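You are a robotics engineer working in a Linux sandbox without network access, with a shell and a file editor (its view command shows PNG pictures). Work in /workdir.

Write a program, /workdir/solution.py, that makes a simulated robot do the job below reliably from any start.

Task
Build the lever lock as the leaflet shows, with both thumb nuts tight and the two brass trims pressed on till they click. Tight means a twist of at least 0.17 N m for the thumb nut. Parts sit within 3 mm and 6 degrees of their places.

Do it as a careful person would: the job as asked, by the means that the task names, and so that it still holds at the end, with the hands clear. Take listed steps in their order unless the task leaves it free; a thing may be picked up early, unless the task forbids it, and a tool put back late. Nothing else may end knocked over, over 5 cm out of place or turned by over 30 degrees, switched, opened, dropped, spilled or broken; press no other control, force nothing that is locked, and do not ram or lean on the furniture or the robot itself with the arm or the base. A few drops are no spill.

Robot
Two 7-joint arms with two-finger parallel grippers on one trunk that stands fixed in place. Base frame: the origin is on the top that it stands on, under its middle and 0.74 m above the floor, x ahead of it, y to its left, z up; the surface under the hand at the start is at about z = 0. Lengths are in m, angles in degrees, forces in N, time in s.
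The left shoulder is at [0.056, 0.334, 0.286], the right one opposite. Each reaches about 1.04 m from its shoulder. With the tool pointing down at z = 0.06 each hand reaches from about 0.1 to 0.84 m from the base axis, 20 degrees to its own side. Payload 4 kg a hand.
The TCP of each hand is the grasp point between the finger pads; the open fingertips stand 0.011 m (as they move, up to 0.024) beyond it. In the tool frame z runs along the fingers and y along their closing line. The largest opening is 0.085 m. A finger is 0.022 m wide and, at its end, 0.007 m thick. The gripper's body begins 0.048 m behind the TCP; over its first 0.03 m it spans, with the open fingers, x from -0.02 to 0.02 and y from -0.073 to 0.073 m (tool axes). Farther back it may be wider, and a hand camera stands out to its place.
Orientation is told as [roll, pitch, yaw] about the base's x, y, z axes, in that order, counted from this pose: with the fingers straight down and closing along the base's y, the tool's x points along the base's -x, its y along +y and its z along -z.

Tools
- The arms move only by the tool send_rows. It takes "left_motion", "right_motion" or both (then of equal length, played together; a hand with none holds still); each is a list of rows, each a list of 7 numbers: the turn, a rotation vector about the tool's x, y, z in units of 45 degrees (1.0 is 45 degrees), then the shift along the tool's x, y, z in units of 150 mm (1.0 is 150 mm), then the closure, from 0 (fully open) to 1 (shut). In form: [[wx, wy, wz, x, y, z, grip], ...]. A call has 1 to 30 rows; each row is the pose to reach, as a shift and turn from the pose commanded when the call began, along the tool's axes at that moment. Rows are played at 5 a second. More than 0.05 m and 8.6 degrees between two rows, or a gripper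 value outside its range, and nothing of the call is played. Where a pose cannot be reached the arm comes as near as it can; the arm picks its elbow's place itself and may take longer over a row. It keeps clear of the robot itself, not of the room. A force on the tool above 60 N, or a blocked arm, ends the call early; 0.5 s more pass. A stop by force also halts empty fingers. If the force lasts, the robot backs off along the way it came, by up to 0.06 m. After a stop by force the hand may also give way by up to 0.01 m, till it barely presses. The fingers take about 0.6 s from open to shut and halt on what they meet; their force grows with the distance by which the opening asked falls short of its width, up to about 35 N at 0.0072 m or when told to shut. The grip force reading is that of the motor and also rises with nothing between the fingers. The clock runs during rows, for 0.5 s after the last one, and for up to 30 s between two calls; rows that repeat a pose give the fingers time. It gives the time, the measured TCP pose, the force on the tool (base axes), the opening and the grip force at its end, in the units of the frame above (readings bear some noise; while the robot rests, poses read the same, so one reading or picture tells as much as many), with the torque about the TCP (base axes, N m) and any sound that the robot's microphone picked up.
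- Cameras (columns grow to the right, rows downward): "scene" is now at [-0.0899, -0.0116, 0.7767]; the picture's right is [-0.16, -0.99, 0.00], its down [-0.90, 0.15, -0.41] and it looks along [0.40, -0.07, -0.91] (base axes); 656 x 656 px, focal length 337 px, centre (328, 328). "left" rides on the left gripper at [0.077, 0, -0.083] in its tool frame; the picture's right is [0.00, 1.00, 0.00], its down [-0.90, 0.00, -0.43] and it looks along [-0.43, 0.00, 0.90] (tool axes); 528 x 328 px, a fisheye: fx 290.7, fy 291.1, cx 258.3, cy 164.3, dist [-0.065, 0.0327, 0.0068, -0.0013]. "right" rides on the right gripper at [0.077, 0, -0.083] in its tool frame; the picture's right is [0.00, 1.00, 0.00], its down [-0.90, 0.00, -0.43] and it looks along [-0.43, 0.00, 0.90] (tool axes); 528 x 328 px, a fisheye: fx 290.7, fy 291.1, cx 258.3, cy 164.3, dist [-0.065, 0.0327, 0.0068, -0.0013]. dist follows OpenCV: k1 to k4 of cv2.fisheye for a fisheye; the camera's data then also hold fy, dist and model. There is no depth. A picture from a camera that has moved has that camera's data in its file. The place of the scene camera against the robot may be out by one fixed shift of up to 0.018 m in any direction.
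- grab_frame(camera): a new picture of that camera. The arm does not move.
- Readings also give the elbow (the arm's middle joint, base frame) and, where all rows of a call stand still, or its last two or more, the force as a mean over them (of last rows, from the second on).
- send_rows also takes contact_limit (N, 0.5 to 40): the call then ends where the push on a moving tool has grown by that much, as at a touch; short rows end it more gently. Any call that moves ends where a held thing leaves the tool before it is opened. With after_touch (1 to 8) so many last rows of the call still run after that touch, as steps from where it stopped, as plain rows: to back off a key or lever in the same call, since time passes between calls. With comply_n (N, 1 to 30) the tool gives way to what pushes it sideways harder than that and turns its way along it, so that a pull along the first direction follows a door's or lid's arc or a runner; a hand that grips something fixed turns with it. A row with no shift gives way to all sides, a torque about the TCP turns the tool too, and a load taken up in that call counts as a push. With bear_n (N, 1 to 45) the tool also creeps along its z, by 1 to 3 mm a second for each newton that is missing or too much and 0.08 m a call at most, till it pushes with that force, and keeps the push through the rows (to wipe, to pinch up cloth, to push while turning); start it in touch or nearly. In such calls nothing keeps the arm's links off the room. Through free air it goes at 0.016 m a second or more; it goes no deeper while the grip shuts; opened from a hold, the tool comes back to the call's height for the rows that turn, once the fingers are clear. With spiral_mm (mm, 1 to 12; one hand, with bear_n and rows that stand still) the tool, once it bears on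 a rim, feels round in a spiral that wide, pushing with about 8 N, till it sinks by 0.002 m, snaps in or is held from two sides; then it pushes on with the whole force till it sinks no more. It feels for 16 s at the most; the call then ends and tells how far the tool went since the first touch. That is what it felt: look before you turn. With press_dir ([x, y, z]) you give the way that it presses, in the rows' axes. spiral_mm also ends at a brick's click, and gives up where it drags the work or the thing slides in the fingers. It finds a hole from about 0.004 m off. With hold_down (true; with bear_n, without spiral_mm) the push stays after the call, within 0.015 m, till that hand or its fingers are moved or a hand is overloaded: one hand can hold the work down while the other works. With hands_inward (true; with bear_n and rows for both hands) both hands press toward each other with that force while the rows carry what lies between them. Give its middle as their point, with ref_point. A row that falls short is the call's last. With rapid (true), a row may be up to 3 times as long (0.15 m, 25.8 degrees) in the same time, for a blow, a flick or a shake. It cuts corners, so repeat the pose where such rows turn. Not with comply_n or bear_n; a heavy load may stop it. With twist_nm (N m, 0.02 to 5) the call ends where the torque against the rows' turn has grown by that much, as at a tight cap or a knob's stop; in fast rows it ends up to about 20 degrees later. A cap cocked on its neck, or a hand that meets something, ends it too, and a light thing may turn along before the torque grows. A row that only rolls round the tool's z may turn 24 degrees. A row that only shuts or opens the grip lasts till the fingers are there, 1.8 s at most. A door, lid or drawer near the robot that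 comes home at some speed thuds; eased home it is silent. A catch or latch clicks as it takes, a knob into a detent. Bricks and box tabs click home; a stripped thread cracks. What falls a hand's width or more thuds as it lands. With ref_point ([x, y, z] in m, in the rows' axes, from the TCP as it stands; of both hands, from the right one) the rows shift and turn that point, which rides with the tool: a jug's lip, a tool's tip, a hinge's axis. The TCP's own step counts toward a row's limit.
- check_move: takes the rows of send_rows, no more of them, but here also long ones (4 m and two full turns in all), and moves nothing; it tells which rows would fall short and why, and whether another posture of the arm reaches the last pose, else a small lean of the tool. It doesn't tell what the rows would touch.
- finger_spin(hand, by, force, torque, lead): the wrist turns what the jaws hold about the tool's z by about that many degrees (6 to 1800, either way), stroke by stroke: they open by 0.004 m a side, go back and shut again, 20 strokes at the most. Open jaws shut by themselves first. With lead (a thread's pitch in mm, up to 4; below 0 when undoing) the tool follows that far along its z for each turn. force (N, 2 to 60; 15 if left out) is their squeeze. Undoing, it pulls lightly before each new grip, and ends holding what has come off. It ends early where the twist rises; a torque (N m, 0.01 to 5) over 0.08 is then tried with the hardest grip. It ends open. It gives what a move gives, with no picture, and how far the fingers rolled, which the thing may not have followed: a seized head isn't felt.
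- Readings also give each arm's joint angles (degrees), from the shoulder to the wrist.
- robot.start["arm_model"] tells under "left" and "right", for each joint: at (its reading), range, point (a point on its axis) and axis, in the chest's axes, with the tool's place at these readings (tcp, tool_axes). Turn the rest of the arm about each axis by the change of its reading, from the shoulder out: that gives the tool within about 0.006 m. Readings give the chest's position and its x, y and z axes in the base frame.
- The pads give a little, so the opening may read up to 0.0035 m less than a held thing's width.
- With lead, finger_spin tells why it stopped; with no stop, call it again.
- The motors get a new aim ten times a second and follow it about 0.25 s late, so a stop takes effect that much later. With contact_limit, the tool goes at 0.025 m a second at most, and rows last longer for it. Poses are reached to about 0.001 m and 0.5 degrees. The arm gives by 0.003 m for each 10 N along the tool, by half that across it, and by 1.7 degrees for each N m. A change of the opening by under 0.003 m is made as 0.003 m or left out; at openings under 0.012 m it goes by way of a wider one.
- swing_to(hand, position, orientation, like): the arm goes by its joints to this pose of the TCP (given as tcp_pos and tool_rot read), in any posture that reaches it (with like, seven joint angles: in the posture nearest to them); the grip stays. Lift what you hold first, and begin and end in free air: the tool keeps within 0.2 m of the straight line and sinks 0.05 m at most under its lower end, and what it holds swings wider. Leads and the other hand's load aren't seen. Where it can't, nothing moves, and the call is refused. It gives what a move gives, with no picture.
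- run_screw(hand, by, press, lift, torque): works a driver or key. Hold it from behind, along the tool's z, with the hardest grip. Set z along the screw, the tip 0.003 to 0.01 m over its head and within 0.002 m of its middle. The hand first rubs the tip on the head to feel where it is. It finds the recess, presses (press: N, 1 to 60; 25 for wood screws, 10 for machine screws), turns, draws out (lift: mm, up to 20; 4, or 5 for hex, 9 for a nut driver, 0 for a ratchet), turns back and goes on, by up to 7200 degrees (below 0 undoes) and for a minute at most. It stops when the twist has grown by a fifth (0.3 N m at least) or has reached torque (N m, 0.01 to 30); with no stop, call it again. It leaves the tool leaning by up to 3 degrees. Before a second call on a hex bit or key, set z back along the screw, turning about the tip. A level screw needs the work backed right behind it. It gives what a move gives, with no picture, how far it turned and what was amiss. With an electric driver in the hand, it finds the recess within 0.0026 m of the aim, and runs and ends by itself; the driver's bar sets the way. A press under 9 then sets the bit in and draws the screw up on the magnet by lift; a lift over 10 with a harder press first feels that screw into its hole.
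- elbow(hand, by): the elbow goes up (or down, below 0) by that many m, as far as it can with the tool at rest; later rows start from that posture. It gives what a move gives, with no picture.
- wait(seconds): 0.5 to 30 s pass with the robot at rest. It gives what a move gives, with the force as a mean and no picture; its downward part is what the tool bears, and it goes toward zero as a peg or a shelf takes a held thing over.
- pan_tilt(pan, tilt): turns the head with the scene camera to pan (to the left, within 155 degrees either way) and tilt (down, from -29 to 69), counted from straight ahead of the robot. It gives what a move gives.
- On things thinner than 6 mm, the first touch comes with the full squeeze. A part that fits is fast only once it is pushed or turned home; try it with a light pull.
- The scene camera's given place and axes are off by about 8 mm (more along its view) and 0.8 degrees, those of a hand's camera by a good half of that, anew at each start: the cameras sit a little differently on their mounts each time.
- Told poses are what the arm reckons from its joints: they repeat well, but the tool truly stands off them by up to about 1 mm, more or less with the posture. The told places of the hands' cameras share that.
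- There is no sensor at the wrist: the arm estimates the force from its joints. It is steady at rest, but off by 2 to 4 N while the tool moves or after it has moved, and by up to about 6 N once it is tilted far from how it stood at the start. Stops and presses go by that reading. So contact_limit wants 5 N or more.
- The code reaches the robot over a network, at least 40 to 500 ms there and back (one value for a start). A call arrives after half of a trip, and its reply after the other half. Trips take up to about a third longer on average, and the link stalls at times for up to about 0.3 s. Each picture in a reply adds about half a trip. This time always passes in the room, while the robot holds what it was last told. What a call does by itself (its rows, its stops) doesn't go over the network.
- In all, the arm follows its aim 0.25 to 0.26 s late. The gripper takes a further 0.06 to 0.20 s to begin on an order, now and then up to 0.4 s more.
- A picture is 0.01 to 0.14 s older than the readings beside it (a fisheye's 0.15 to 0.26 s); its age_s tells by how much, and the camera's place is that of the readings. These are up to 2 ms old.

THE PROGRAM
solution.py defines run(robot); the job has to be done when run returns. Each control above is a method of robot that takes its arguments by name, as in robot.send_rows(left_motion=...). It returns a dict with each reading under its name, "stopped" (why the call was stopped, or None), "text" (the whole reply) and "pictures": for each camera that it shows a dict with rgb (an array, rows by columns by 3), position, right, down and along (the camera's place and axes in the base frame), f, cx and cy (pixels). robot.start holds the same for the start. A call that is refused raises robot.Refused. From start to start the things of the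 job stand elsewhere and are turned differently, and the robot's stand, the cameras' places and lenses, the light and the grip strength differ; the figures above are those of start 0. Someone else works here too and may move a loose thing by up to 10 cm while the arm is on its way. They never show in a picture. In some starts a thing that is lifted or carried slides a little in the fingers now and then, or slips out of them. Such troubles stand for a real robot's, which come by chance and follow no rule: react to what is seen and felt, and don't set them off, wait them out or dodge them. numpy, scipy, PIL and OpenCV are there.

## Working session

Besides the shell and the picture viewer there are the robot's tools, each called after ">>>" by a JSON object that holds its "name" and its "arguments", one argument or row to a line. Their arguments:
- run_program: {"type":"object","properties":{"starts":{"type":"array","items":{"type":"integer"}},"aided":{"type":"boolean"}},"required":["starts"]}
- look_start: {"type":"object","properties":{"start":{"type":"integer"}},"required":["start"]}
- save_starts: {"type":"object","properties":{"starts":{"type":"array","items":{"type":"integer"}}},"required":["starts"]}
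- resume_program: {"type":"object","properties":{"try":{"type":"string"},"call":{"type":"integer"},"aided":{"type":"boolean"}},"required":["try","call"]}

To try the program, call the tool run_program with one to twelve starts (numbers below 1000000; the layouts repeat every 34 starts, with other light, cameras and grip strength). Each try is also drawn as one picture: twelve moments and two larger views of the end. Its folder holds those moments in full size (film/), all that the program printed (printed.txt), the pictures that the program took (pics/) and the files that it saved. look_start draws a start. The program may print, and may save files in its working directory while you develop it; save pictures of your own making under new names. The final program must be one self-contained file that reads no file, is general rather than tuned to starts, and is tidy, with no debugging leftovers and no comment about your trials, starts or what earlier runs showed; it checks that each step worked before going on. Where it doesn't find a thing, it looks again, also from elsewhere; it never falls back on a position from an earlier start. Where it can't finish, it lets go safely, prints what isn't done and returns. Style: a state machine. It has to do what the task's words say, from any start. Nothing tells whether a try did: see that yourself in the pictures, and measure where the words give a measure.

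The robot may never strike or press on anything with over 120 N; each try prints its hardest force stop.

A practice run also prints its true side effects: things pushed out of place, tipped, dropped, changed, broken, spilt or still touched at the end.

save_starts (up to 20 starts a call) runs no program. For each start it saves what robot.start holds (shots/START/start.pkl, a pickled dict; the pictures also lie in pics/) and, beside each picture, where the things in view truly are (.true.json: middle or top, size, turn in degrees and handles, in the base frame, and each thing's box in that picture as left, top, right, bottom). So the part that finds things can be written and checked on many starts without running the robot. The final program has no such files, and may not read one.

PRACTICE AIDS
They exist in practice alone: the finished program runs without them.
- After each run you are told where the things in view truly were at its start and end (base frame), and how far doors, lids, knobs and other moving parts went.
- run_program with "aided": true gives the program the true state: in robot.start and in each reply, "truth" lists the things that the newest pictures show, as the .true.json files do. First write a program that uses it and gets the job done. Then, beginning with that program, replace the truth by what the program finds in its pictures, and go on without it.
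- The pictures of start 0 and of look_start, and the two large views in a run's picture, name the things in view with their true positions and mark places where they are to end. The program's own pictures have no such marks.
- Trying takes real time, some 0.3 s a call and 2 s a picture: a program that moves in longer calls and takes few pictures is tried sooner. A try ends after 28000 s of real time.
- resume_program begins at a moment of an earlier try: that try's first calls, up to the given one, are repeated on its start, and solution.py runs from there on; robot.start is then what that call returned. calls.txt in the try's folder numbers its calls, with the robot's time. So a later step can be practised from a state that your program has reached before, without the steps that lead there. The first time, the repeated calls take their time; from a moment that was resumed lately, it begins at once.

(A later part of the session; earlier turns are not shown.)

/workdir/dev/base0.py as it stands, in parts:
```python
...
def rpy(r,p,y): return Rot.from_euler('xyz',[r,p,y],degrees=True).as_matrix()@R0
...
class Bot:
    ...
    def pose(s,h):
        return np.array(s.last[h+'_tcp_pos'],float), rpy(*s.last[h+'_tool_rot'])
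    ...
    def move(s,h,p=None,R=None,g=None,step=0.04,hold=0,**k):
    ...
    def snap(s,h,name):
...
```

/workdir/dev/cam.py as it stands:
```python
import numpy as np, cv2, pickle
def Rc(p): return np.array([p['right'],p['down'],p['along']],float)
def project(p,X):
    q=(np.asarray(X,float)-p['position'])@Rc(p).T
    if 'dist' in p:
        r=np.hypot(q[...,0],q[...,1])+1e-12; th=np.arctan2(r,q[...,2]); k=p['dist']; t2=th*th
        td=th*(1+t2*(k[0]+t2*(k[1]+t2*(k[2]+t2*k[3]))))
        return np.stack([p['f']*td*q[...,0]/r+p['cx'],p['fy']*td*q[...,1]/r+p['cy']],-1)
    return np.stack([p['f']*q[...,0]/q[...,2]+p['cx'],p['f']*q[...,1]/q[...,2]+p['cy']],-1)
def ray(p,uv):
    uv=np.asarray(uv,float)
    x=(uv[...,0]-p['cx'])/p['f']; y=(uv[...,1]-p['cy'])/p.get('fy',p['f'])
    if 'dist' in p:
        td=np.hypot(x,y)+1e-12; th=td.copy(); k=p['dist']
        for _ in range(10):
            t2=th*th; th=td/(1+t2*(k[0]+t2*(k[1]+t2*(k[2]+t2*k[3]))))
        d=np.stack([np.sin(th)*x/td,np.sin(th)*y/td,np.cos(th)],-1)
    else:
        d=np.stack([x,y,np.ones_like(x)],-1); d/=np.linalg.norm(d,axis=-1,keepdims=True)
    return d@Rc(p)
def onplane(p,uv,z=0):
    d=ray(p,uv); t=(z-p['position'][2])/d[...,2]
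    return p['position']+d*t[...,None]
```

View /workdir/v/a.png

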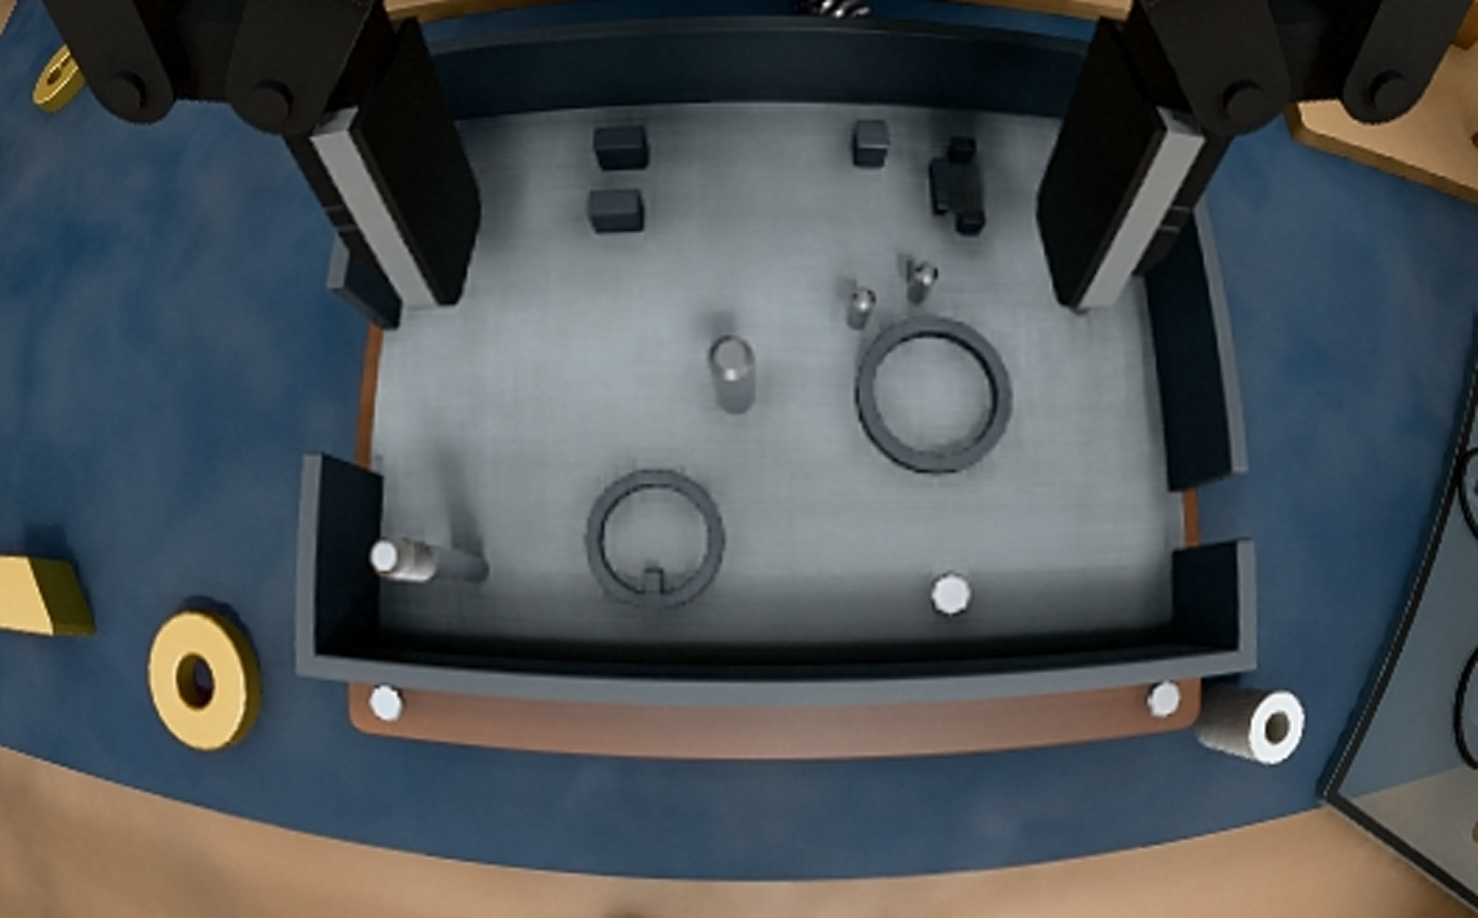

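```bash
cd /workdir; python3 - <<'EOF'
import sys; sys.path.insert(0,'dev')
from cam import *
p=pickle.load(open('shots/0/start.pkl','rb'))['pictures']['scene']
print(onplane(p,np.array([[304,646],[231,691],[160,813],[422,908],[594,961],[123,608]])/3.5+[170,90],0.01))
EOF
cat dev/base0.py > solution.py; cat >> solution.py <<'EOF'
def run(robot):
    b=Bot(robot)
    cur={'left':0,'right':0}
    def turn(h,yaw):
        while abs(yaw-cur[h])>1:
            cur[h]+=np.clip(yaw-cur[h],-100,100)
            b.move(h,None,rpy(0,0,cur[h]))
    def view(h,name,X,yaw,pitch,xt,zt,roll=0):
        R=rpy(roll,pitch,yaw); p=np.array(X)-R@np.array([xt,0,zt])
        cur[h]=yaw
        r=b.move(h,p,R,hold=3)
        e=b.pose(h)[0]-p
        b.snap(h,name)
        if np.linalg.norm(e)>0.003: print(name,'off',e)
    def orbit(h,name,X,full=True):
        sg=1 if h=='left' else -1
        p=b.pose(h)[0]; b.move(h,[p[0],p[1],0.15],rpy(0,0,cur[h])); b.move(h,[X[0],X[1],0.15])
        ys=[0,90,180,270]
        if abs(cur[h])>135: ys=ys[::-1]
        k=0
        for y in ys:
            turn(h,sg*y)
            view(h,f'{name}_{h[0]}{y}a',X,sg*y,0,0.01,0.025)
            if y in (0,90): 
                view(h,f'{name}_{h[0]}{y}s',X,sg*y,-25,0.0,0.03)
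            if y in (0,180): 
                view(h,f'{name}_{h[0]}{y}t',X,sg*y,15,0.04,0.025)
            b.move(h,[X[0],X[1],0.10],rpy(0,0,cur[h]))
    def case(h,C):
        sg=1 if h=='left' else -1
        b.move(h,[C[0],C[1],0.15])
        for y in [0,90,180,270]:
            turn(h,sg*y)
            view(h,f'case_{h[0]}{y}a',C,sg*y,0,0.03,0.06)
            view(h,f'case_{h[0]}{y}b',C,sg*y,0,0.0,0.025)
            if h=='right':
                view(h,f'case_{h[0]}{y}t',C,sg*y,15,0.03,0.04)
                view(h,f'case_{h[0]}{y}s',C,sg*y,-20,0.0,0.05)
            b.move(h,[C[0],C[1],0.12],rpy(0,0,cur[h]))
    C=[0.278,-0.105,0.045]
    if abs(robot.start['left_tcp_pos'][0]-0.3961)<1e-3:
        case('right',C)
        orbit('right','spring',[0.387,-0.128,0.04])
        orbit('right','sleeve',[0.217,-0.212,0.03])
        b.move('right',[0.35,-0.2,0.2]); turn('right',0)
        for i,y in enumerate([-0.017,-0.111,-0.205]):
            view('right',f'lever{i}a',[0.425,y,0.02],0,0,0.01,0.025)
            view('right',f'lever{i}s',[0.425,y,0.025],0,-20,0.0,0.03)
            view('right',f'lever{i}t',[0.425,y,0.02],0,15,0.04,0.025)
            view('right',f'lever{i}u',[0.481,y,0.02],0,0,0.01,0.025)
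        b.move('right',[0.38,-0.25,0.15])
        view('right','key0a',[0.452,-0.298,0.07],0,0,0.01,0.025)
        view('right','key0s',[0.452,-0.298,0.07],0,-30,0.0,0.04)
        b.move('right',[0.45,-0.3,0.16],rpy(0,0,0)); turn('right',-90)
        view('right','key90a',[0.452,-0.298,0.07],-90,0,0.01,0.025)
        view('right','key90s',[0.452,-0.298,0.07],-90,-30,0.0,0.04)
        b.move('right',[0.45,-0.3,0.16],rpy(0,0,-90)); turn('right',-270)
        view('right','key270a',[0.452,-0.298,0.07],-270,0,0.01,0.025)
        view('right','key270s',[0.452,-0.298,0.07],-270,-30,0.0,0.04)
        view('right','knob270a',[0.507,-0.376,0.03],-270,0,0.01,0.025)
        view('right','knob270t',[0.507,-0.376,0.03],-270,15,0.04,0.025)
        b.move('right',[0.4,-0.4,0.25],rpy(0,0,-270))
        case('left',C)
        orbit('left','rose',[0.225,0.04,0.01])
        orbit('left','oval',[0.41,0.155,0.01])
        orbit('left','nut',[0.435,0.095,0.012])
        orbit('left','latch',[0.24,0.137,0.018])
    else:
        orbit('left','foll',[0.372,0.147,0.022])
        orbit('left','snib',[0.44,0.078,0.02])
        orbit('left','dead',[0.258,0.071,0.025])
        orbit('left','barrel',[0.579,0.15,0.022])
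        orbit('left','latch',[0.373,0.278,0.018])
        b.move('left',[0.35,0.3,0.2]); turn('left',0)
        case('left',C)
        b.move('left',[0.35,0.3,0.3])
        orbit('right','plate',[0.254,-0.378,0.035])
        orbit('right','spring',[0.478,-0.27,0.07])
        b.move('right',[0.5,-0.41,0.18]); turn('right',0)
        view('right','knob0a',[0.553,-0.415,0.06],0,0,0.01,0.03)
        view('right','knob0s',[0.553,-0.415,0.06],0,-30,0.0,0.04)
        b.move('right',[0.35,-0.1,0.2],rpy(0,0,0))
        case('right',C)
EOF
```

```text
[[ 0.43255366  0.09474987  0.01      ]
 [ 0.40169673  0.1519949   0.01      ]
 [ 0.30846786  0.20765692  0.01      ]
 [ 0.20574036  0.03114583  0.01      ]
 [ 0.14861358 -0.0793667   0.01      ]
 [ 0.49036028  0.23071543  0.01      ]]
```

>>> {"name": "run_program", "arguments": {
  "starts": [0,1],
  "aided": true
}}

```text
start 0: the program ran to its end; ended at 344 s after 265 calls; force stops 0; side effects: none; picture: runs/005_start0/film.png
truly, at the start (base frame, m): latch bolt middle [0.24, 0.137, 0.009], turned 92.0 degrees; latch spring middle [0.387, -0.128, 0.007], turned -140.0 degrees; latch follower middle [0.075, 0.079, 0.011], turned 70.0 degrees; snib slide middle [0.507, 0.227, 0.01], turned -31.0 degrees; dead bolt middle [0.188, 0.255, 0.012], turned 172.0 degrees; red lever plate middle [0.481, -0.111, 0.018], turned -90.0 degrees; blue lever plate middle [0.425, -0.205, 0.018], turned -90.0 degrees; yellow lever plate middle [0.481, -0.017, 0.018], turned -90.0 degrees; green lever plate middle [0.425, -0.017, 0.018], turned -90.0 degrees; purple lever plate middle [0.425, -0.111, 0.018], turned -90.0 degrees; key barrel middle [0.16, -0.083, 0.011], turned 5.0 degrees; spacer sleeve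 middle [0.316, -0.475, 0.013], turned 48.0 degrees; spacer sleeve middle [0.217, -0.212, 0.013], turned 175.0 degrees; clear lock plate middle [0.224, -0.339, 0.009], turned 146.0 degrees; spindle knob middle [0.507, -0.376, 0.012], turned 145.0 degrees; lever key middle [0.452, -0.298, 0.044], turned -94.0 degrees
truly, at the end (base frame, m): latch bolt middle [0.24, 0.137, 0.009], turned 92.0 degrees; latch spring middle [0.387, -0.128, 0.007], turned -140.0 degrees; latch follower middle [0.075, 0.079, 0.011], turned 70.0 degrees; snib slide middle [0.507, 0.227, 0.01], turned -31.0 degrees; dead bolt middle [0.188, 0.255, 0.012], turned 172.0 degrees; red lever plate middle [0.481, -0.111, 0.018], turned -90.0 degrees; blue lever plate middle [0.425, -0.205, 0.018], turned -90.0 degrees; yellow lever plate middle [0.481, -0.017, 0.018], turned -90.0 degrees; green lever plate middle [0.425, -0.017, 0.018], turned -90.0 degrees; purple lever plate middle [0.425, -0.111, 0.018], turned -90.0 degrees; key barrel middle [0.16, -0.083, 0.011], turned 5.0 degrees; spacer sleeve middle [0.316, -0.475, 0.013], turned 48.0 degrees; spacer sleeve middle [0.217, -0.212, 0.013], turned 175.0 degrees; clear lock plate middle [0.224, -0.339, 0.009], turned 146.0 degrees; spindle knob middle [0.507, -0.376, 0.012], turned 145.0 degrees; lever key middle [0.452, -0.298, 0.044], turned -94.0 degrees
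spring_r180t off [0.0177 0.0008 0.0069]
sleeve_r0a off [-0.0013  0.0009  0.0329]
sleeve_r0s off [0.0214 0.0022 0.0306]
sleeve_r90a off [0.0022 0.0107 0.0461]
sleeve_r180a off [0.0111 0.0017 0.0456]
sleeve_r180t off [0.0462 0.0017 0.0568]
sleeve_r270a off [ 0.003  -0.0069  0.0409]
latch_l0s off [ 0.0135 -0.0009 -0.0013]
latch_l180t off [ 0.025  -0.0002  0.0081]

start 1: the program ran to its end; ended at 414 s after 250 calls; force stops 0; side effects: none; picture: runs/005_start1/film.png
truly, at the start (base frame, m): latch bolt middle [0.373, 0.278, 0.009], turned -77.0 degrees; latch spring middle [0.478, -0.27, 0.007], turned 39.0 degrees; latch follower middle [0.372, 0.147, 0.011], turned 44.0 degrees; snib slide middle [0.44, 0.078, 0.01], turned 136.0 degrees; dead bolt middle [0.258, 0.071, 0.012], turned 2.0 degrees; red lever plate middle [0.478, -0.112, 0.018], turned -93.0 degrees; blue lever plate middle [0.418, -0.203, 0.018], turned -93.0 degrees; yellow lever plate middle [0.483, -0.018, 0.018], turned -93.0 degrees; green lever plate middle [0.427, -0.015, 0.018], turned -93.0 degrees; purple lever plate middle [0.422, -0.109, 0.018], turned -93.0 degrees; key barrel middle [0.579, 0.15, 0.011], turned 150.0 degrees; spacer sleeve middle [0.464, -0.433, 0.013], turned -53.0 degrees; spacer sleeve middle [0.514, -0.338, 0.013], turned -130.0 degrees; clear lock plate middle [0.254, -0.378, 0.009], turned 109.0 degrees; spindle knob middle [0.553, -0.415, 0.034], turned 6.0 degrees; lever key middle [0.471, -0.315, 0.044], turned -90.0 degrees
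truly, at the end (base frame, m): latch bolt middle [0.373, 0.278, 0.009], turned -77.0 degrees; latch spring middle [0.478, -0.27, 0.007], turned 39.0 degrees; latch follower middle [0.372, 0.147, 0.011], turned 44.0 degrees; snib slide middle [0.44, 0.078, 0.01], turned 136.0 degrees; dead bolt middle [0.258, 0.071, 0.012], turned 2.0 degrees; red lever plate middle [0.478, -0.112, 0.018], turned -93.0 degrees; blue lever plate middle [0.418, -0.203, 0.018], turned -93.0 degrees; yellow lever plate middle [0.483, -0.018, 0.018], turned -93.0 degrees; green lever plate middle [0.427, -0.015, 0.018], turned -93.0 degrees; purple lever plate middle [0.422, -0.109, 0.018], turned -93.0 degrees; key barrel middle [0.579, 0.15, 0.011], turned 150.0 degrees; spacer sleeve middle [0.464, -0.433, 0.013], turned -53.0 degrees; clear lock plate middle [0.254, -0.378, 0.009], turned 109.0 degrees; spindle knob middle [0.553, -0.415, 0.034], turned 6.0 degrees; lever key middle [0.471, -0.315, 0.044], turned -90.0 degrees; thumb nut middle [0.159, 0.117, 0.007], turned -176.0 degrees
latch_l0s off [ 0.01   -0.0012 -0.0004]
latch_l180t off [0.0138 0.0005 0.0041]
plate_r0a off [-0.0012 -0.0002  0.0202]
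plate_r0s off [ 0.0225 -0.0007  0.018 ]
plate_r90a off [0.0005 0.0104 0.039 ]
plate_r90s off [ 0.0009 -0.0126  0.0356]
plate_r180a off [0.0099 0.0002 0.0386]
plate_r180t off [0.0451 0.0003 0.0498]
plate_r270a off [ 0.0006 -0.0102  0.0395]
```

```bash
cd /workdir; ls runs; ls -la --time-style=full-iso runs/*_start0/case_r0a.png runs/*_start1/foll_l0a.png runs/*/printed.txt
```

```text
002_start1
004_start0
005_start0
005_start1
-rw-r--r-- 1 agent agent   1949 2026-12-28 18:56:51.512617075 +0000 runs/004_start0/printed.txt
-rw-r--r-- 1 agent agent 238185 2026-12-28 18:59:48.677163385 +0000 runs/005_start0/case_r0a.png
-rw-r--r-- 1 agent agent    363 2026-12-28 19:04:09.640633089 +0000 runs/005_start0/printed.txt
-rw-r--r-- 1 agent agent 195039 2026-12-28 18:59:49.933745980 +0000 runs/005_start1/foll_l0a.png
-rw-r--r-- 1 agent agent    358 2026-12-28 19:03:11.300630956 +0000 runs/005_start1/printed.txt
```

```bash
cd /workdir; cat > mont.py <<'EOF'
import sys, cv2, numpy as np, glob, os
def mont(files,out,cols=2,box=None,s=1.5,rot=True):
    ims=[]
    for f in files:
        im=cv2.imread(f)
        if box: im=im[box[1]:box[3],box[0]:box[2]]
        im=cv2.resize(im,None,fx=s,fy=s,interpolation=cv2.INTER_CUBIC)
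        if rot: im=cv2.rotate(im,cv2.ROTATE_180)
        cv2.putText(im,os.path.basename(f)[:-4],(3,14),0,0.5,(0,255,0),1); ims.append(im)
    while len(ims)%cols: ims.append(ims[0]*0)
    cv2.imwrite(out,np.vstack([np.hstack(ims[i:i+cols]) for i in range(0,len(ims),cols)]))
if __name__=='__main__':
    a=sys.argv
    mont(a[5:],a[1],int(a[2]),None if a[3]=='-' else [int(x) for x in a[3].split(',')],float(a[4]))
EOF
cd runs/005_start0; python3 ../../mont.py ../../v/a.png 2 60,0,470,328 2 case_r0a.png case_r0s.png case_r90t.png case_r90s.png case_r270b.png case_r270s.png
```

```text
(no output)
```

View /workdir/v/a.png

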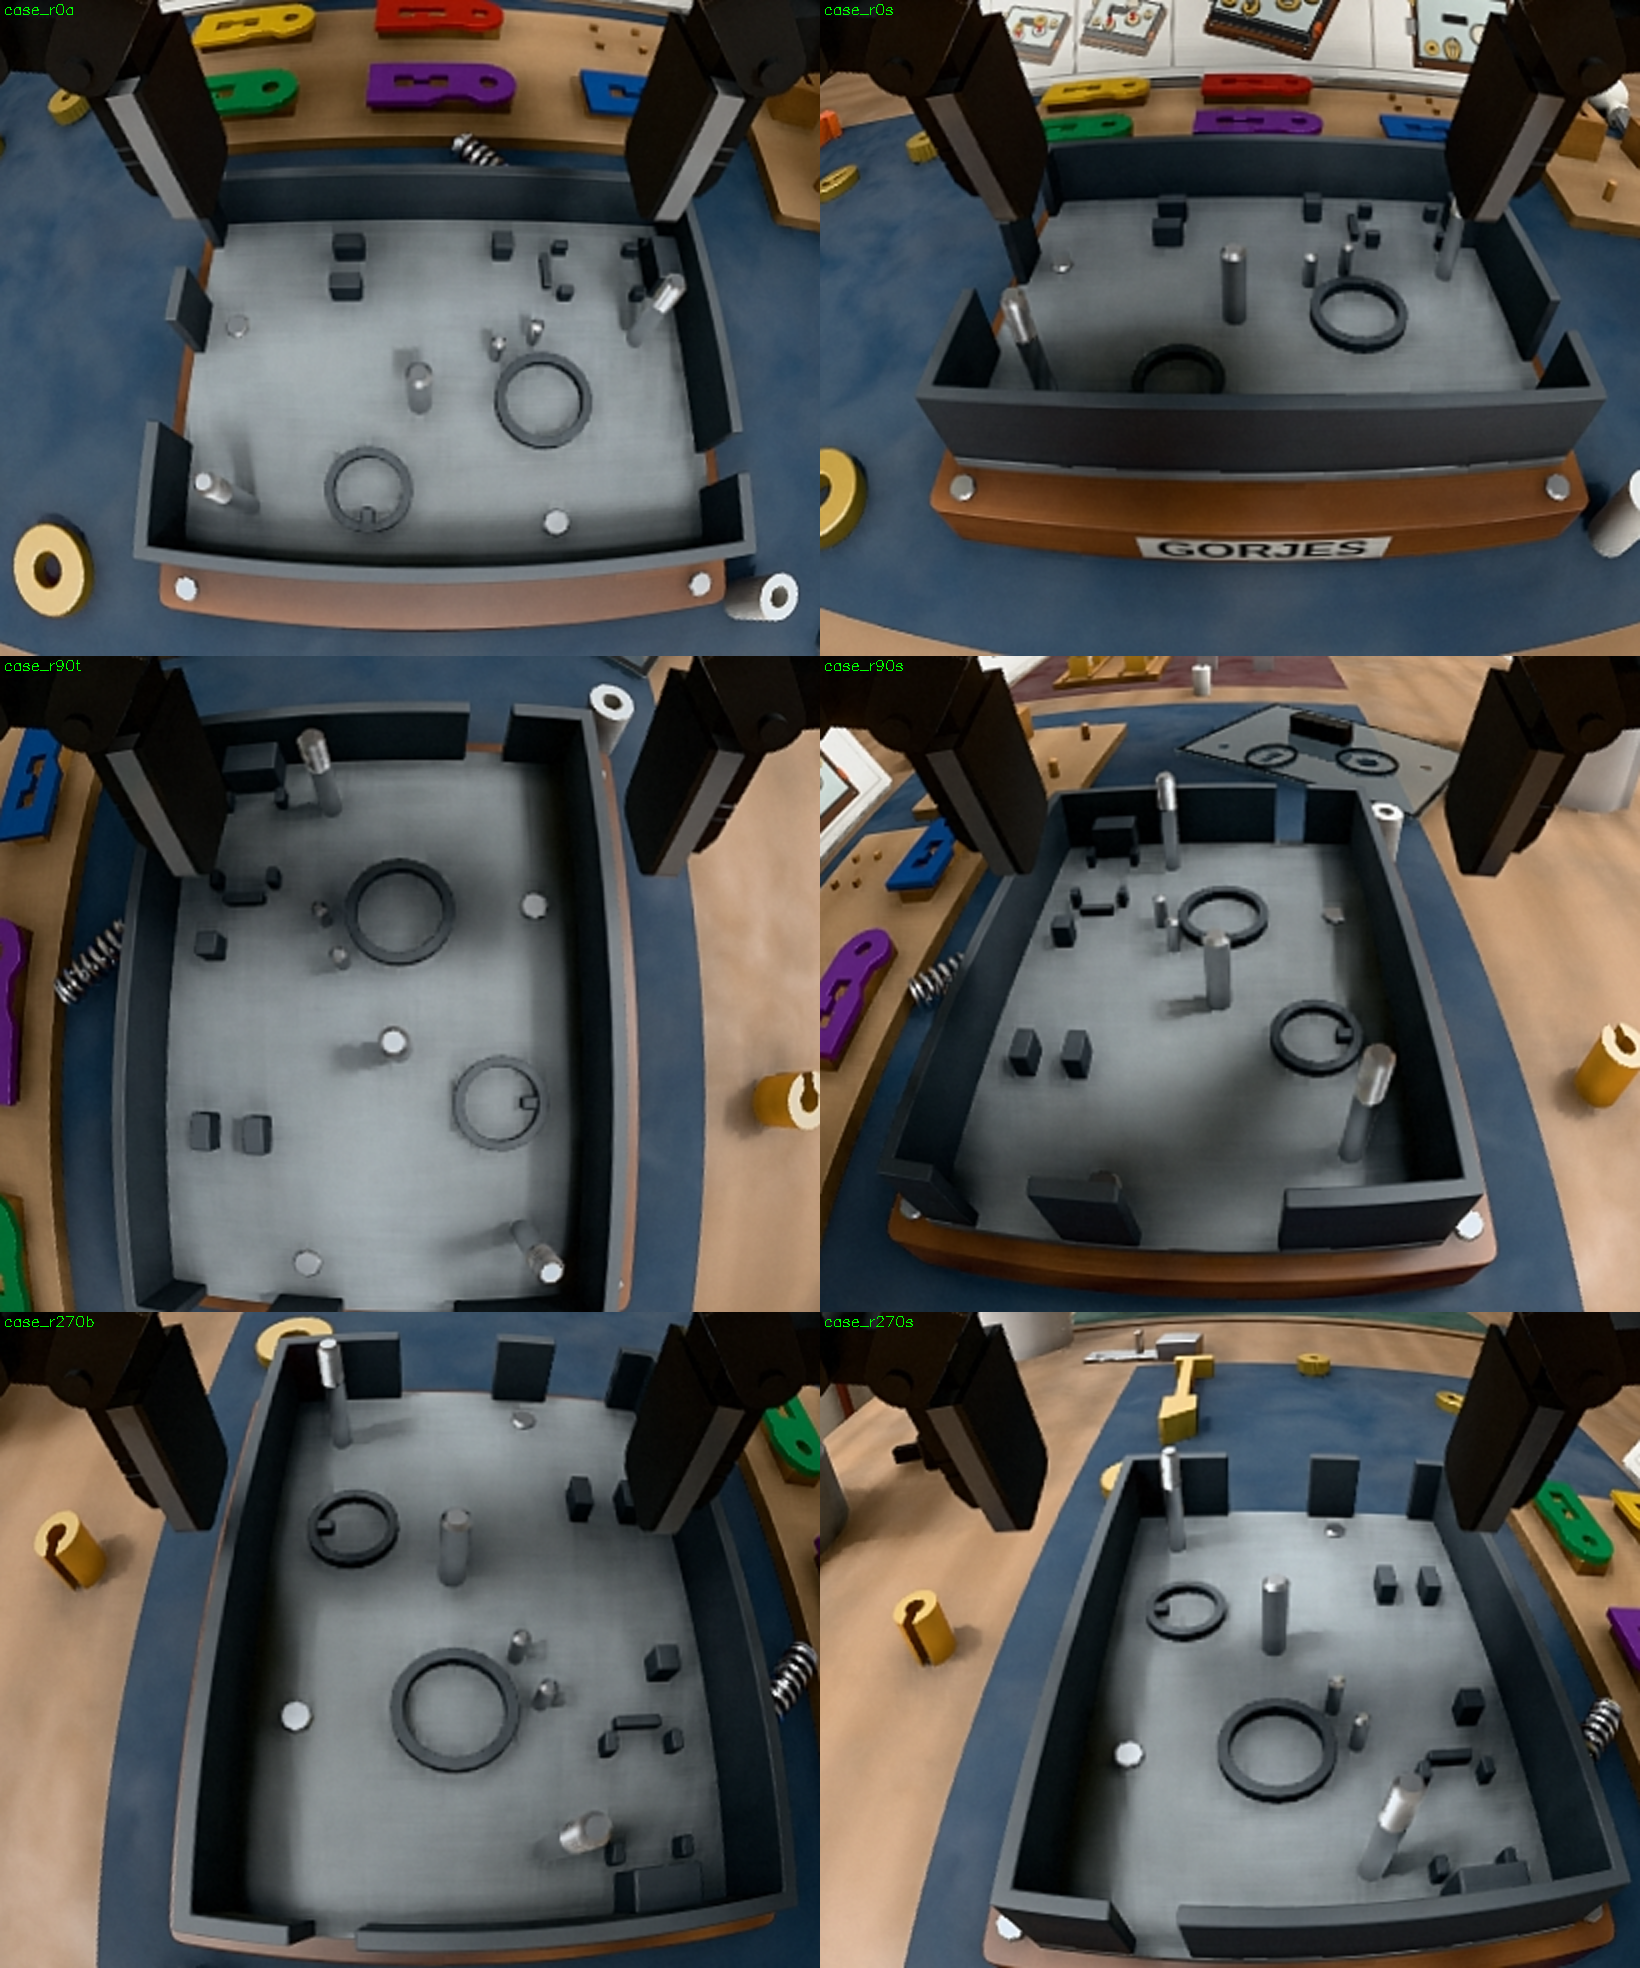

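```bash
cd /workdir; cat > dev/ba0.py <<'EOF'
import sys; sys.path.insert(0,'/workdir/dev')
from cam import *
from scipy.optimize import least_squares
from scipy.spatial.transform import Rotation as Rot
np.set_printoptions(precision=2,suppress=True,linewidth=200)
obs={'r0a':dict(fol=(543,398),bar=(368,490),piv=(419,374),A=(556,521),B=(237,325),s1=(203,482),s2=(676,283),FL=(186,588),FR=(700,583),cFL=(135,556),cFR=(754,552),
  blk1=(348,240),blk2=(345,281),blk3=(503,238),p1=(498,341),p2=(537,325),bFL=(160,603),g1=(148,422),g2=(164,317),g3=(178,268),g4=(741,431),g5=(751,474),q1=(561,245),q2=(567,290),q3=(629,248),q4=(639,293),lo=(545,270)),
'r0s':dict(fol=(1358,310),piv=(1233,251),B=(1063,265),s1=(1012,293),FL=(962,487),FR=(1557,487),cFL=(917,399),cFR=(1605,398),blk1=(1172,199),blk2=(1168,222),blk3=(1312,197),p1=(1311,256),p2=(1348,247),g4=(1560,299),g5=(1577,331),q1=(1365,208),q2=(1373,234),q3=(1431,210)),
'r90t':dict(fol=(400,911),bar=(500,1103),piv=(393,1042),A=(534,905),B=(307,1262),s1=(551,1272),s2=(312,738),blk1=(201,1131),blk2=(254,1134),blk3=(206,943),p1=(338,955),p2=(319,908),g4=(469,702),g5=(511,705),q1=(215,877),q2=(272,876),q4=(280,794),lo=(244,897)),
'r90s':dict(fol=(1223,914),bar=(1316,1035),piv=(1217,939),A=(1334,915),s1=(1380,1052),s2=(1165,777),FL=(1469,1224),cFL=(1482,1194),blk1=(1021,1041),blk2=(1075,1042),blk3=(1062,921),p1=(1174,921),p2=(1160,898),g1=(1286,1207),g2=(1117,1203),g3=(1028,1195),q1=(1075,892),q2=(1122,890),q3=(1091,846),q4=(1134,850),lo=(1097,906)),
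'r270b':dict(fol=(455,1708),bar=(352,1525),piv=(456,1519),A=(296,1715),B=(523,1420),s1=(328,1345),s2=(596,1829),cFR=(178,1928),blk2=(581,1488),blk3=(665,1655),p1=(520,1636),p2=(548,1686),g1=(400,1332),g2=(497,1335),g3=(554,1339),g4=(357,1949),g5=(290,1945),q1=(675,1738),q2=(608,1741),q3=(685,1843),q4=(617,1852),lo=(637,1719)),
'r270s':dict(fol=(1277,1746),bar=(1186,1607),piv=(1275,1583),A=(1129,1753),B=(1334,1530),s1=(1169,1452),s2=(1408,1783),FR=(1008,1927),cFR=(992,1903),blk1=(1430,1573),blk2=(1386,1572),blk3=(1471,1696),p1=(1337,1680),p2=(1361,1717),g1=(1227,1454),g2=(1311,1454),g3=(1358,1455),g4=(1181,1925),g5=(1107,1918),q1=(1487,1763),q2=(1424,1764),q4=(1439,1862),lo=(1450,1754))}
P={k:pickle.load(open(f'/workdir/runs/005_start0/case_{k}.pkl','rb')) for k in obs}
names=sorted({n for o in obs.values() for n in o if sum(n in q for q in obs.values())>1})
def uv(q): return np.array([60+(819-q[0]%820+.5)/2-.5,(655-q[1]%656+.5)/2-.5])
def cam(p,x):
    q=dict(p); R=p['R']; q['position']=p['position']+R@x[:3]/1000
    D=R@Rot.from_rotvec(x[3:6],degrees=True).as_matrix()@R.T
    for a in ('right','down','along'): q[a]=D@p[a]
    return q
def res(x):
    X=dict(zip(names,x[6:].reshape(-1,3)/1000)); r=[]
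    for k,o in obs.items():
        c=cam(P[k],x)
        for n,q in o.items():
            if n in X: r+=list(project(c,X[n])-uv(q))
    return np.array(r)
s=least_squares(res,np.r_[np.zeros(6),np.tile([278,-105,30],len(names))],loss='soft_l1')
print(s.x[:6],np.sqrt(np.mean(s.fun**2)))
X=dict(zip(names,s.x[6:].reshape(-1,3)))
u=X['cFR']-X['cFL']; u[2]=0; L=np.linalg.norm(u); u/=L; v=np.array([-u[1],u[0],0]); o=(X['cFR']+X['cFL'])/2+60*v; o[2]=0
print(o,L,np.degrees(np.arctan2(u[1],u[0])))
for n in names: print(n,np.array([(X[n]-o)@u,(X[n]-o)@v,X[n][2]]))
for k,p in P.items(): print(k,p['R'].T@(p['position']-p['tcp'])*1000, (p['R'].T@Rc(p).T).T.ravel()*100,p['f'],p['fy'],p['cx'],p['cy'])
EOF
python3 dev/ba0.py
```

```text
[-3.31  0.16  6.51 -0.29  0.32 -0.31] 0.46560798426126043
[ 294.48 -110.54    0.  ] 158.24760239013716 -90.09066544194779
A [ 29.9  -44.44  23.15]
B [-65.41  15.18  22.38]
FL [-75.46 -67.45  18.91]
FR [ 76.   -67.65  18.63]
bar [-21.78 -34.45  23.95]
blk1 [-30.59  41.04  30.59]
blk2 [-30.41  26.34  30.81]
blk3 [17.98 41.51 30.42]
cFL [-79.12 -60.    45.31]
cFR [ 79.12 -60.    45.91]
fol [27.84 -8.63 24.25]
g1 [-79.24 -23.34  45.98]
g2 [-79.39   6.23  46.21]
g3 [-79.23  23.27  45.93]
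g4 [ 79.42 -26.57  46.08]
g5 [ 79.44 -38.53  46.42]
lo [31.94 33.73 25.17]
p1 [14.22  5.7  32.6 ]
p2 [25.96 10.85 32.59]
piv [-7.97 -8.68 44.93]
q1 [37.29 42.03 27.42]
q2 [37.1  25.26 27.73]
q3 [61.79 41.52 28.12]
q4 [61.96 25.15 27.92]
s1 [-55.53 -40.42  59.14]
s2 [59.67 10.93 58.72]
r0a [ 76.1   -0.13 -82.9 ] [ -0.07 100.     0.14 -90.28  -0.   -43.01 -43.01  -0.15  90.28] 290.7 291.1 258.3 164.3
r0s [ 76.47  -0.01 -82.56] [ -0.15 100.     0.17 -90.29  -0.06 -42.98 -42.99  -0.21  90.3 ] 290.7 291.1 258.3 164.3
r90t [ 76.98   0.62 -83.09] [ -0.14 100.     0.1  -90.22  -0.1  -43.14 -43.14  -0.15  90.21] 290.7 291.1 258.3 164.3
r90s [ 76.88   0.79 -82.6 ] [ -0.09 100.     0.16 -90.24  -0.01 -43.08 -43.08  -0.17  90.24] 290.7 291.1 258.3 164.3
r270b [ 76.97  -0.62 -82.7 ] [ -0.16 100.    -0.15 -90.32  -0.21 -42.94 -42.94   0.08  90.32] 290.7 291.1 258.3 164.3
r270s [ 76.67  -0.7  -82.92] [ -0.24 100.    -0.02 -90.33  -0.23 -42.9  -42.9   -0.08  90.33] 290.7 291.1 258.3 164.3
```

```bash
cd /workdir; head -c 900 runs/005_start0/calls.txt; echo; python3 - <<'EOF'
import sys,glob,os; sys.path.insert(0,'dev')
from cam import *
from scipy.spatial.transform import Rotation as Rot
np.set_printoptions(precision=2,suppress=True,linewidth=200)
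for s in (0,1):
  fs=sorted(glob.glob(f'runs/005_start{s}/*.pkl'),key=os.path.getmtime)
  for f in fs[::7]:
    p=pickle.load(open(f,'rb'))
    C=np.array([[0,1,0],[-.9026,0,-.4305],[-.4305,0,.9026]])
    print(os.path.basename(f),p['tcp']*1000,(p['position']-p['tcp']-p['R']@[.077,0,-.083])*1000, Rot.from_matrix(Rc(p).T@C@p['R'].T).as_rotvec(degrees=True),p['f'],p['cx'],p['cy'],p['dist'][0])
EOF
```

```text
1 2.5 s send_rows
2 4.1 s send_rows
3 4.3 s grab_frame
4 5.9 s send_rows
5 6.0 s grab_frame
6 7.7 s send_rows
7 7.8 s grab_frame
8 11.2 s send_rows
9 11.3 s grab_frame
10 13.1 s send_rows
11 16.1 s send_rows
12 17.5 s send_rows
13 17.6 s grab_frame
14 19.3 s send_rows
15 19.4 s grab_frame
16 21.4 s send_rows
17 21.5 s grab_frame
18 23.9 s send_rows
19 24.1 s grab_frame
20 25.3 s send_rows
21 28.3 s send_rows
22 29.7 s send_rows
23 29.9 s grab_frame
24 31.5 s send_rows
25 31.6 s grab_frame
26 33.5 s send_rows
27 33.6 s grab_frame
28 36.0 s send_rows
29 36.1 s grab_frame
30 37.6 s send_rows
31 40.6 s send_rows
32 42.0 s send_rows
33 42.1 s grab_frame
34 43.8 s send_rows
35 43.9 s grab_frame
36 45.6 s send_rows
37 45.7 s grab_frame
38 48.4 s send_rows
39 48.5 s grab_frame
40 50.3 s send_rows
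41 51.1 s send_rows
42 52.4 s send_rows
43 54.2 s send_rows
44 54.3 s grab_frame
45 55.2 s send_rows
case_r0a.pkl [ 308.  -104.3  104.9] [ 0.9  -0.13 -0.1 ] [-0.08  0.03 -0.04] 290.7 258.3 164.3 -0.065
case_r90s.pkl [277.5 -87.2  93.1] [ 0.79 -0.25 -0.33] [-0.02  0.07 -0.08] 290.7 258.3 164.3 -0.065
case_r270t.pkl [278.4 -65.6  75. ] [ 0.44 -0.13 -0.21] [ 0.    0.03 -0.06] 290.7 258.3 164.3 -0.065
spring_r0a.pkl [ 396.1 -128.4   64.3] [0.96 0.22 0.2 ] [-0.05  0.05 -0.14] 290.7 258.3 164.3 -0.065
sleeve_r90s.pkl [ 216.7 -199.4   57.6] [ 0.63 -0.29  0.04] [-0.01  0.03 -0.1 ] 290.7 258.3 164.3 -0.065
lever0u.pkl [491.4 -16.6  44.5] [ 0.81 -0.09 -0.27] [-0.06  0.03 -0.05] 290.7 258.3 164.3 -0.065
lever2t.pkl [ 470.4 -205.6   33.5] [ 0.59  0.1  -0.  ] [-0.1   0.01 -0.06] 290.7 258.3 164.3 -0.065
key270s.pkl [ 452.5 -318.1  104.1] [0.73 0.04 0.31] [-0.09  0.06 -0.1 ] 290.7 258.3 164.3 -0.065
case_l180a.pkl [ 248.3 -104.   105.2] [ 1.29 -0.12 -0.07] [-0.01  0.09 -0.07] 290.7 258.3 164.3 -0.065
rose_l90a.pkl [223.9  50.2  34.8] [ 1.51 -0.11 -0.33] [-0.04  0.1  -0.04] 290.7 258.3 164.3 -0.065
oval_l0t.pkl [455.1 154.7  23.8] [ 1.35 -0.1  -0.18] [-0.05 -0.   -0.14] 290.7 258.3 164.3 -0.065
nut_l180a.pkl [425.   95.4  37.4] [ 1.26 -0.19 -0.06] [-0.05  0.02 -0.04] 290.7 258.3 164.3 -0.065
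latch_l0a.pkl [249.9 136.1  43. ] [ 1.76 -0.06 -0.2 ] [-0.08  0.02 -0.09] 290.7 258.3 164.3 -0.065
latch_l270a.pkl [239.9 127.2  43.4] [ 1.46 -0.04 -0.27] [-0.05  0.07 -0.04] 290.7 258.3 164.3 -0.065
foll_l0a.pkl [382.  146.9  46.9] [ 0.2  -1.23  0.1 ] [-0.04 -0.01  0.08] 290.7 258.3 164.3 -0.065
foll_l270a.pkl [372.2 137.4  46.9] [ 0.28 -1.36  0.3 ] [-0.07 -0.02 -0.02] 290.7 258.3 164.3 -0.065
snib_l0s.pkl [427.5  77.6  47.1] [ 0.51 -1.36  0.15] [0.01 0.09 0.04] 290.7 258.3 164.3 -0.065
dead_l180a.pkl [247.9  71.6  50.2] [ 0.36 -1.27 -0.06] [-0.05  0.08 -0.01] 290.7 258.3 164.3 -0.065
barrel_l90s.pkl [578.7 136.4  49.1] [ 0.01 -1.14 -0.01] [-0.06  0.04 -0.03] 290.7 258.3 164.3 -0.065
latch_l90a.pkl [373.1 287.8  43.4] [ 0.08 -0.79  0.13] [-0.1   0.04  0.06] 290.7 258.3 164.3 -0.065
case_l90a.pkl [277.3 -75.1 105.4] [ 0.39 -0.9  -0.2 ] [-0.07  0.1   0.07] 290.7 258.3 164.3 -0.065
plate_r0s.pkl [ 263.8 -378.7   80.2] [ 0.07 -0.4  -0.07] [-0.02  0.07  0.07] 290.7 258.3 164.3 -0.065
spring_r270a.pkl [ 478.5 -259.4   94.7] [ 0.   -1.05  0.57] [-0.09  0.05 -0.04] 290.7 258.3 164.3 -0.065
spring_r0t.pkl [ 523.5 -269.3   84.2] [ 0.01 -0.45 -0.02] [-0.04  0.01  0.01] 290.7 258.3 164.3 -0.065
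case_r90a.pkl [ 277.9 -135.1  105.4] [ 0.05 -0.54 -0.17] [-0.02  0.   -0.02] 290.7 258.3 164.3 -0.065
case_r180s.pkl [ 295. -105.   92.] [-0.04 -0.49 -0.06] [-0.09 -0.02  0.06] 290.7 258.3 164.3 -0.065
```

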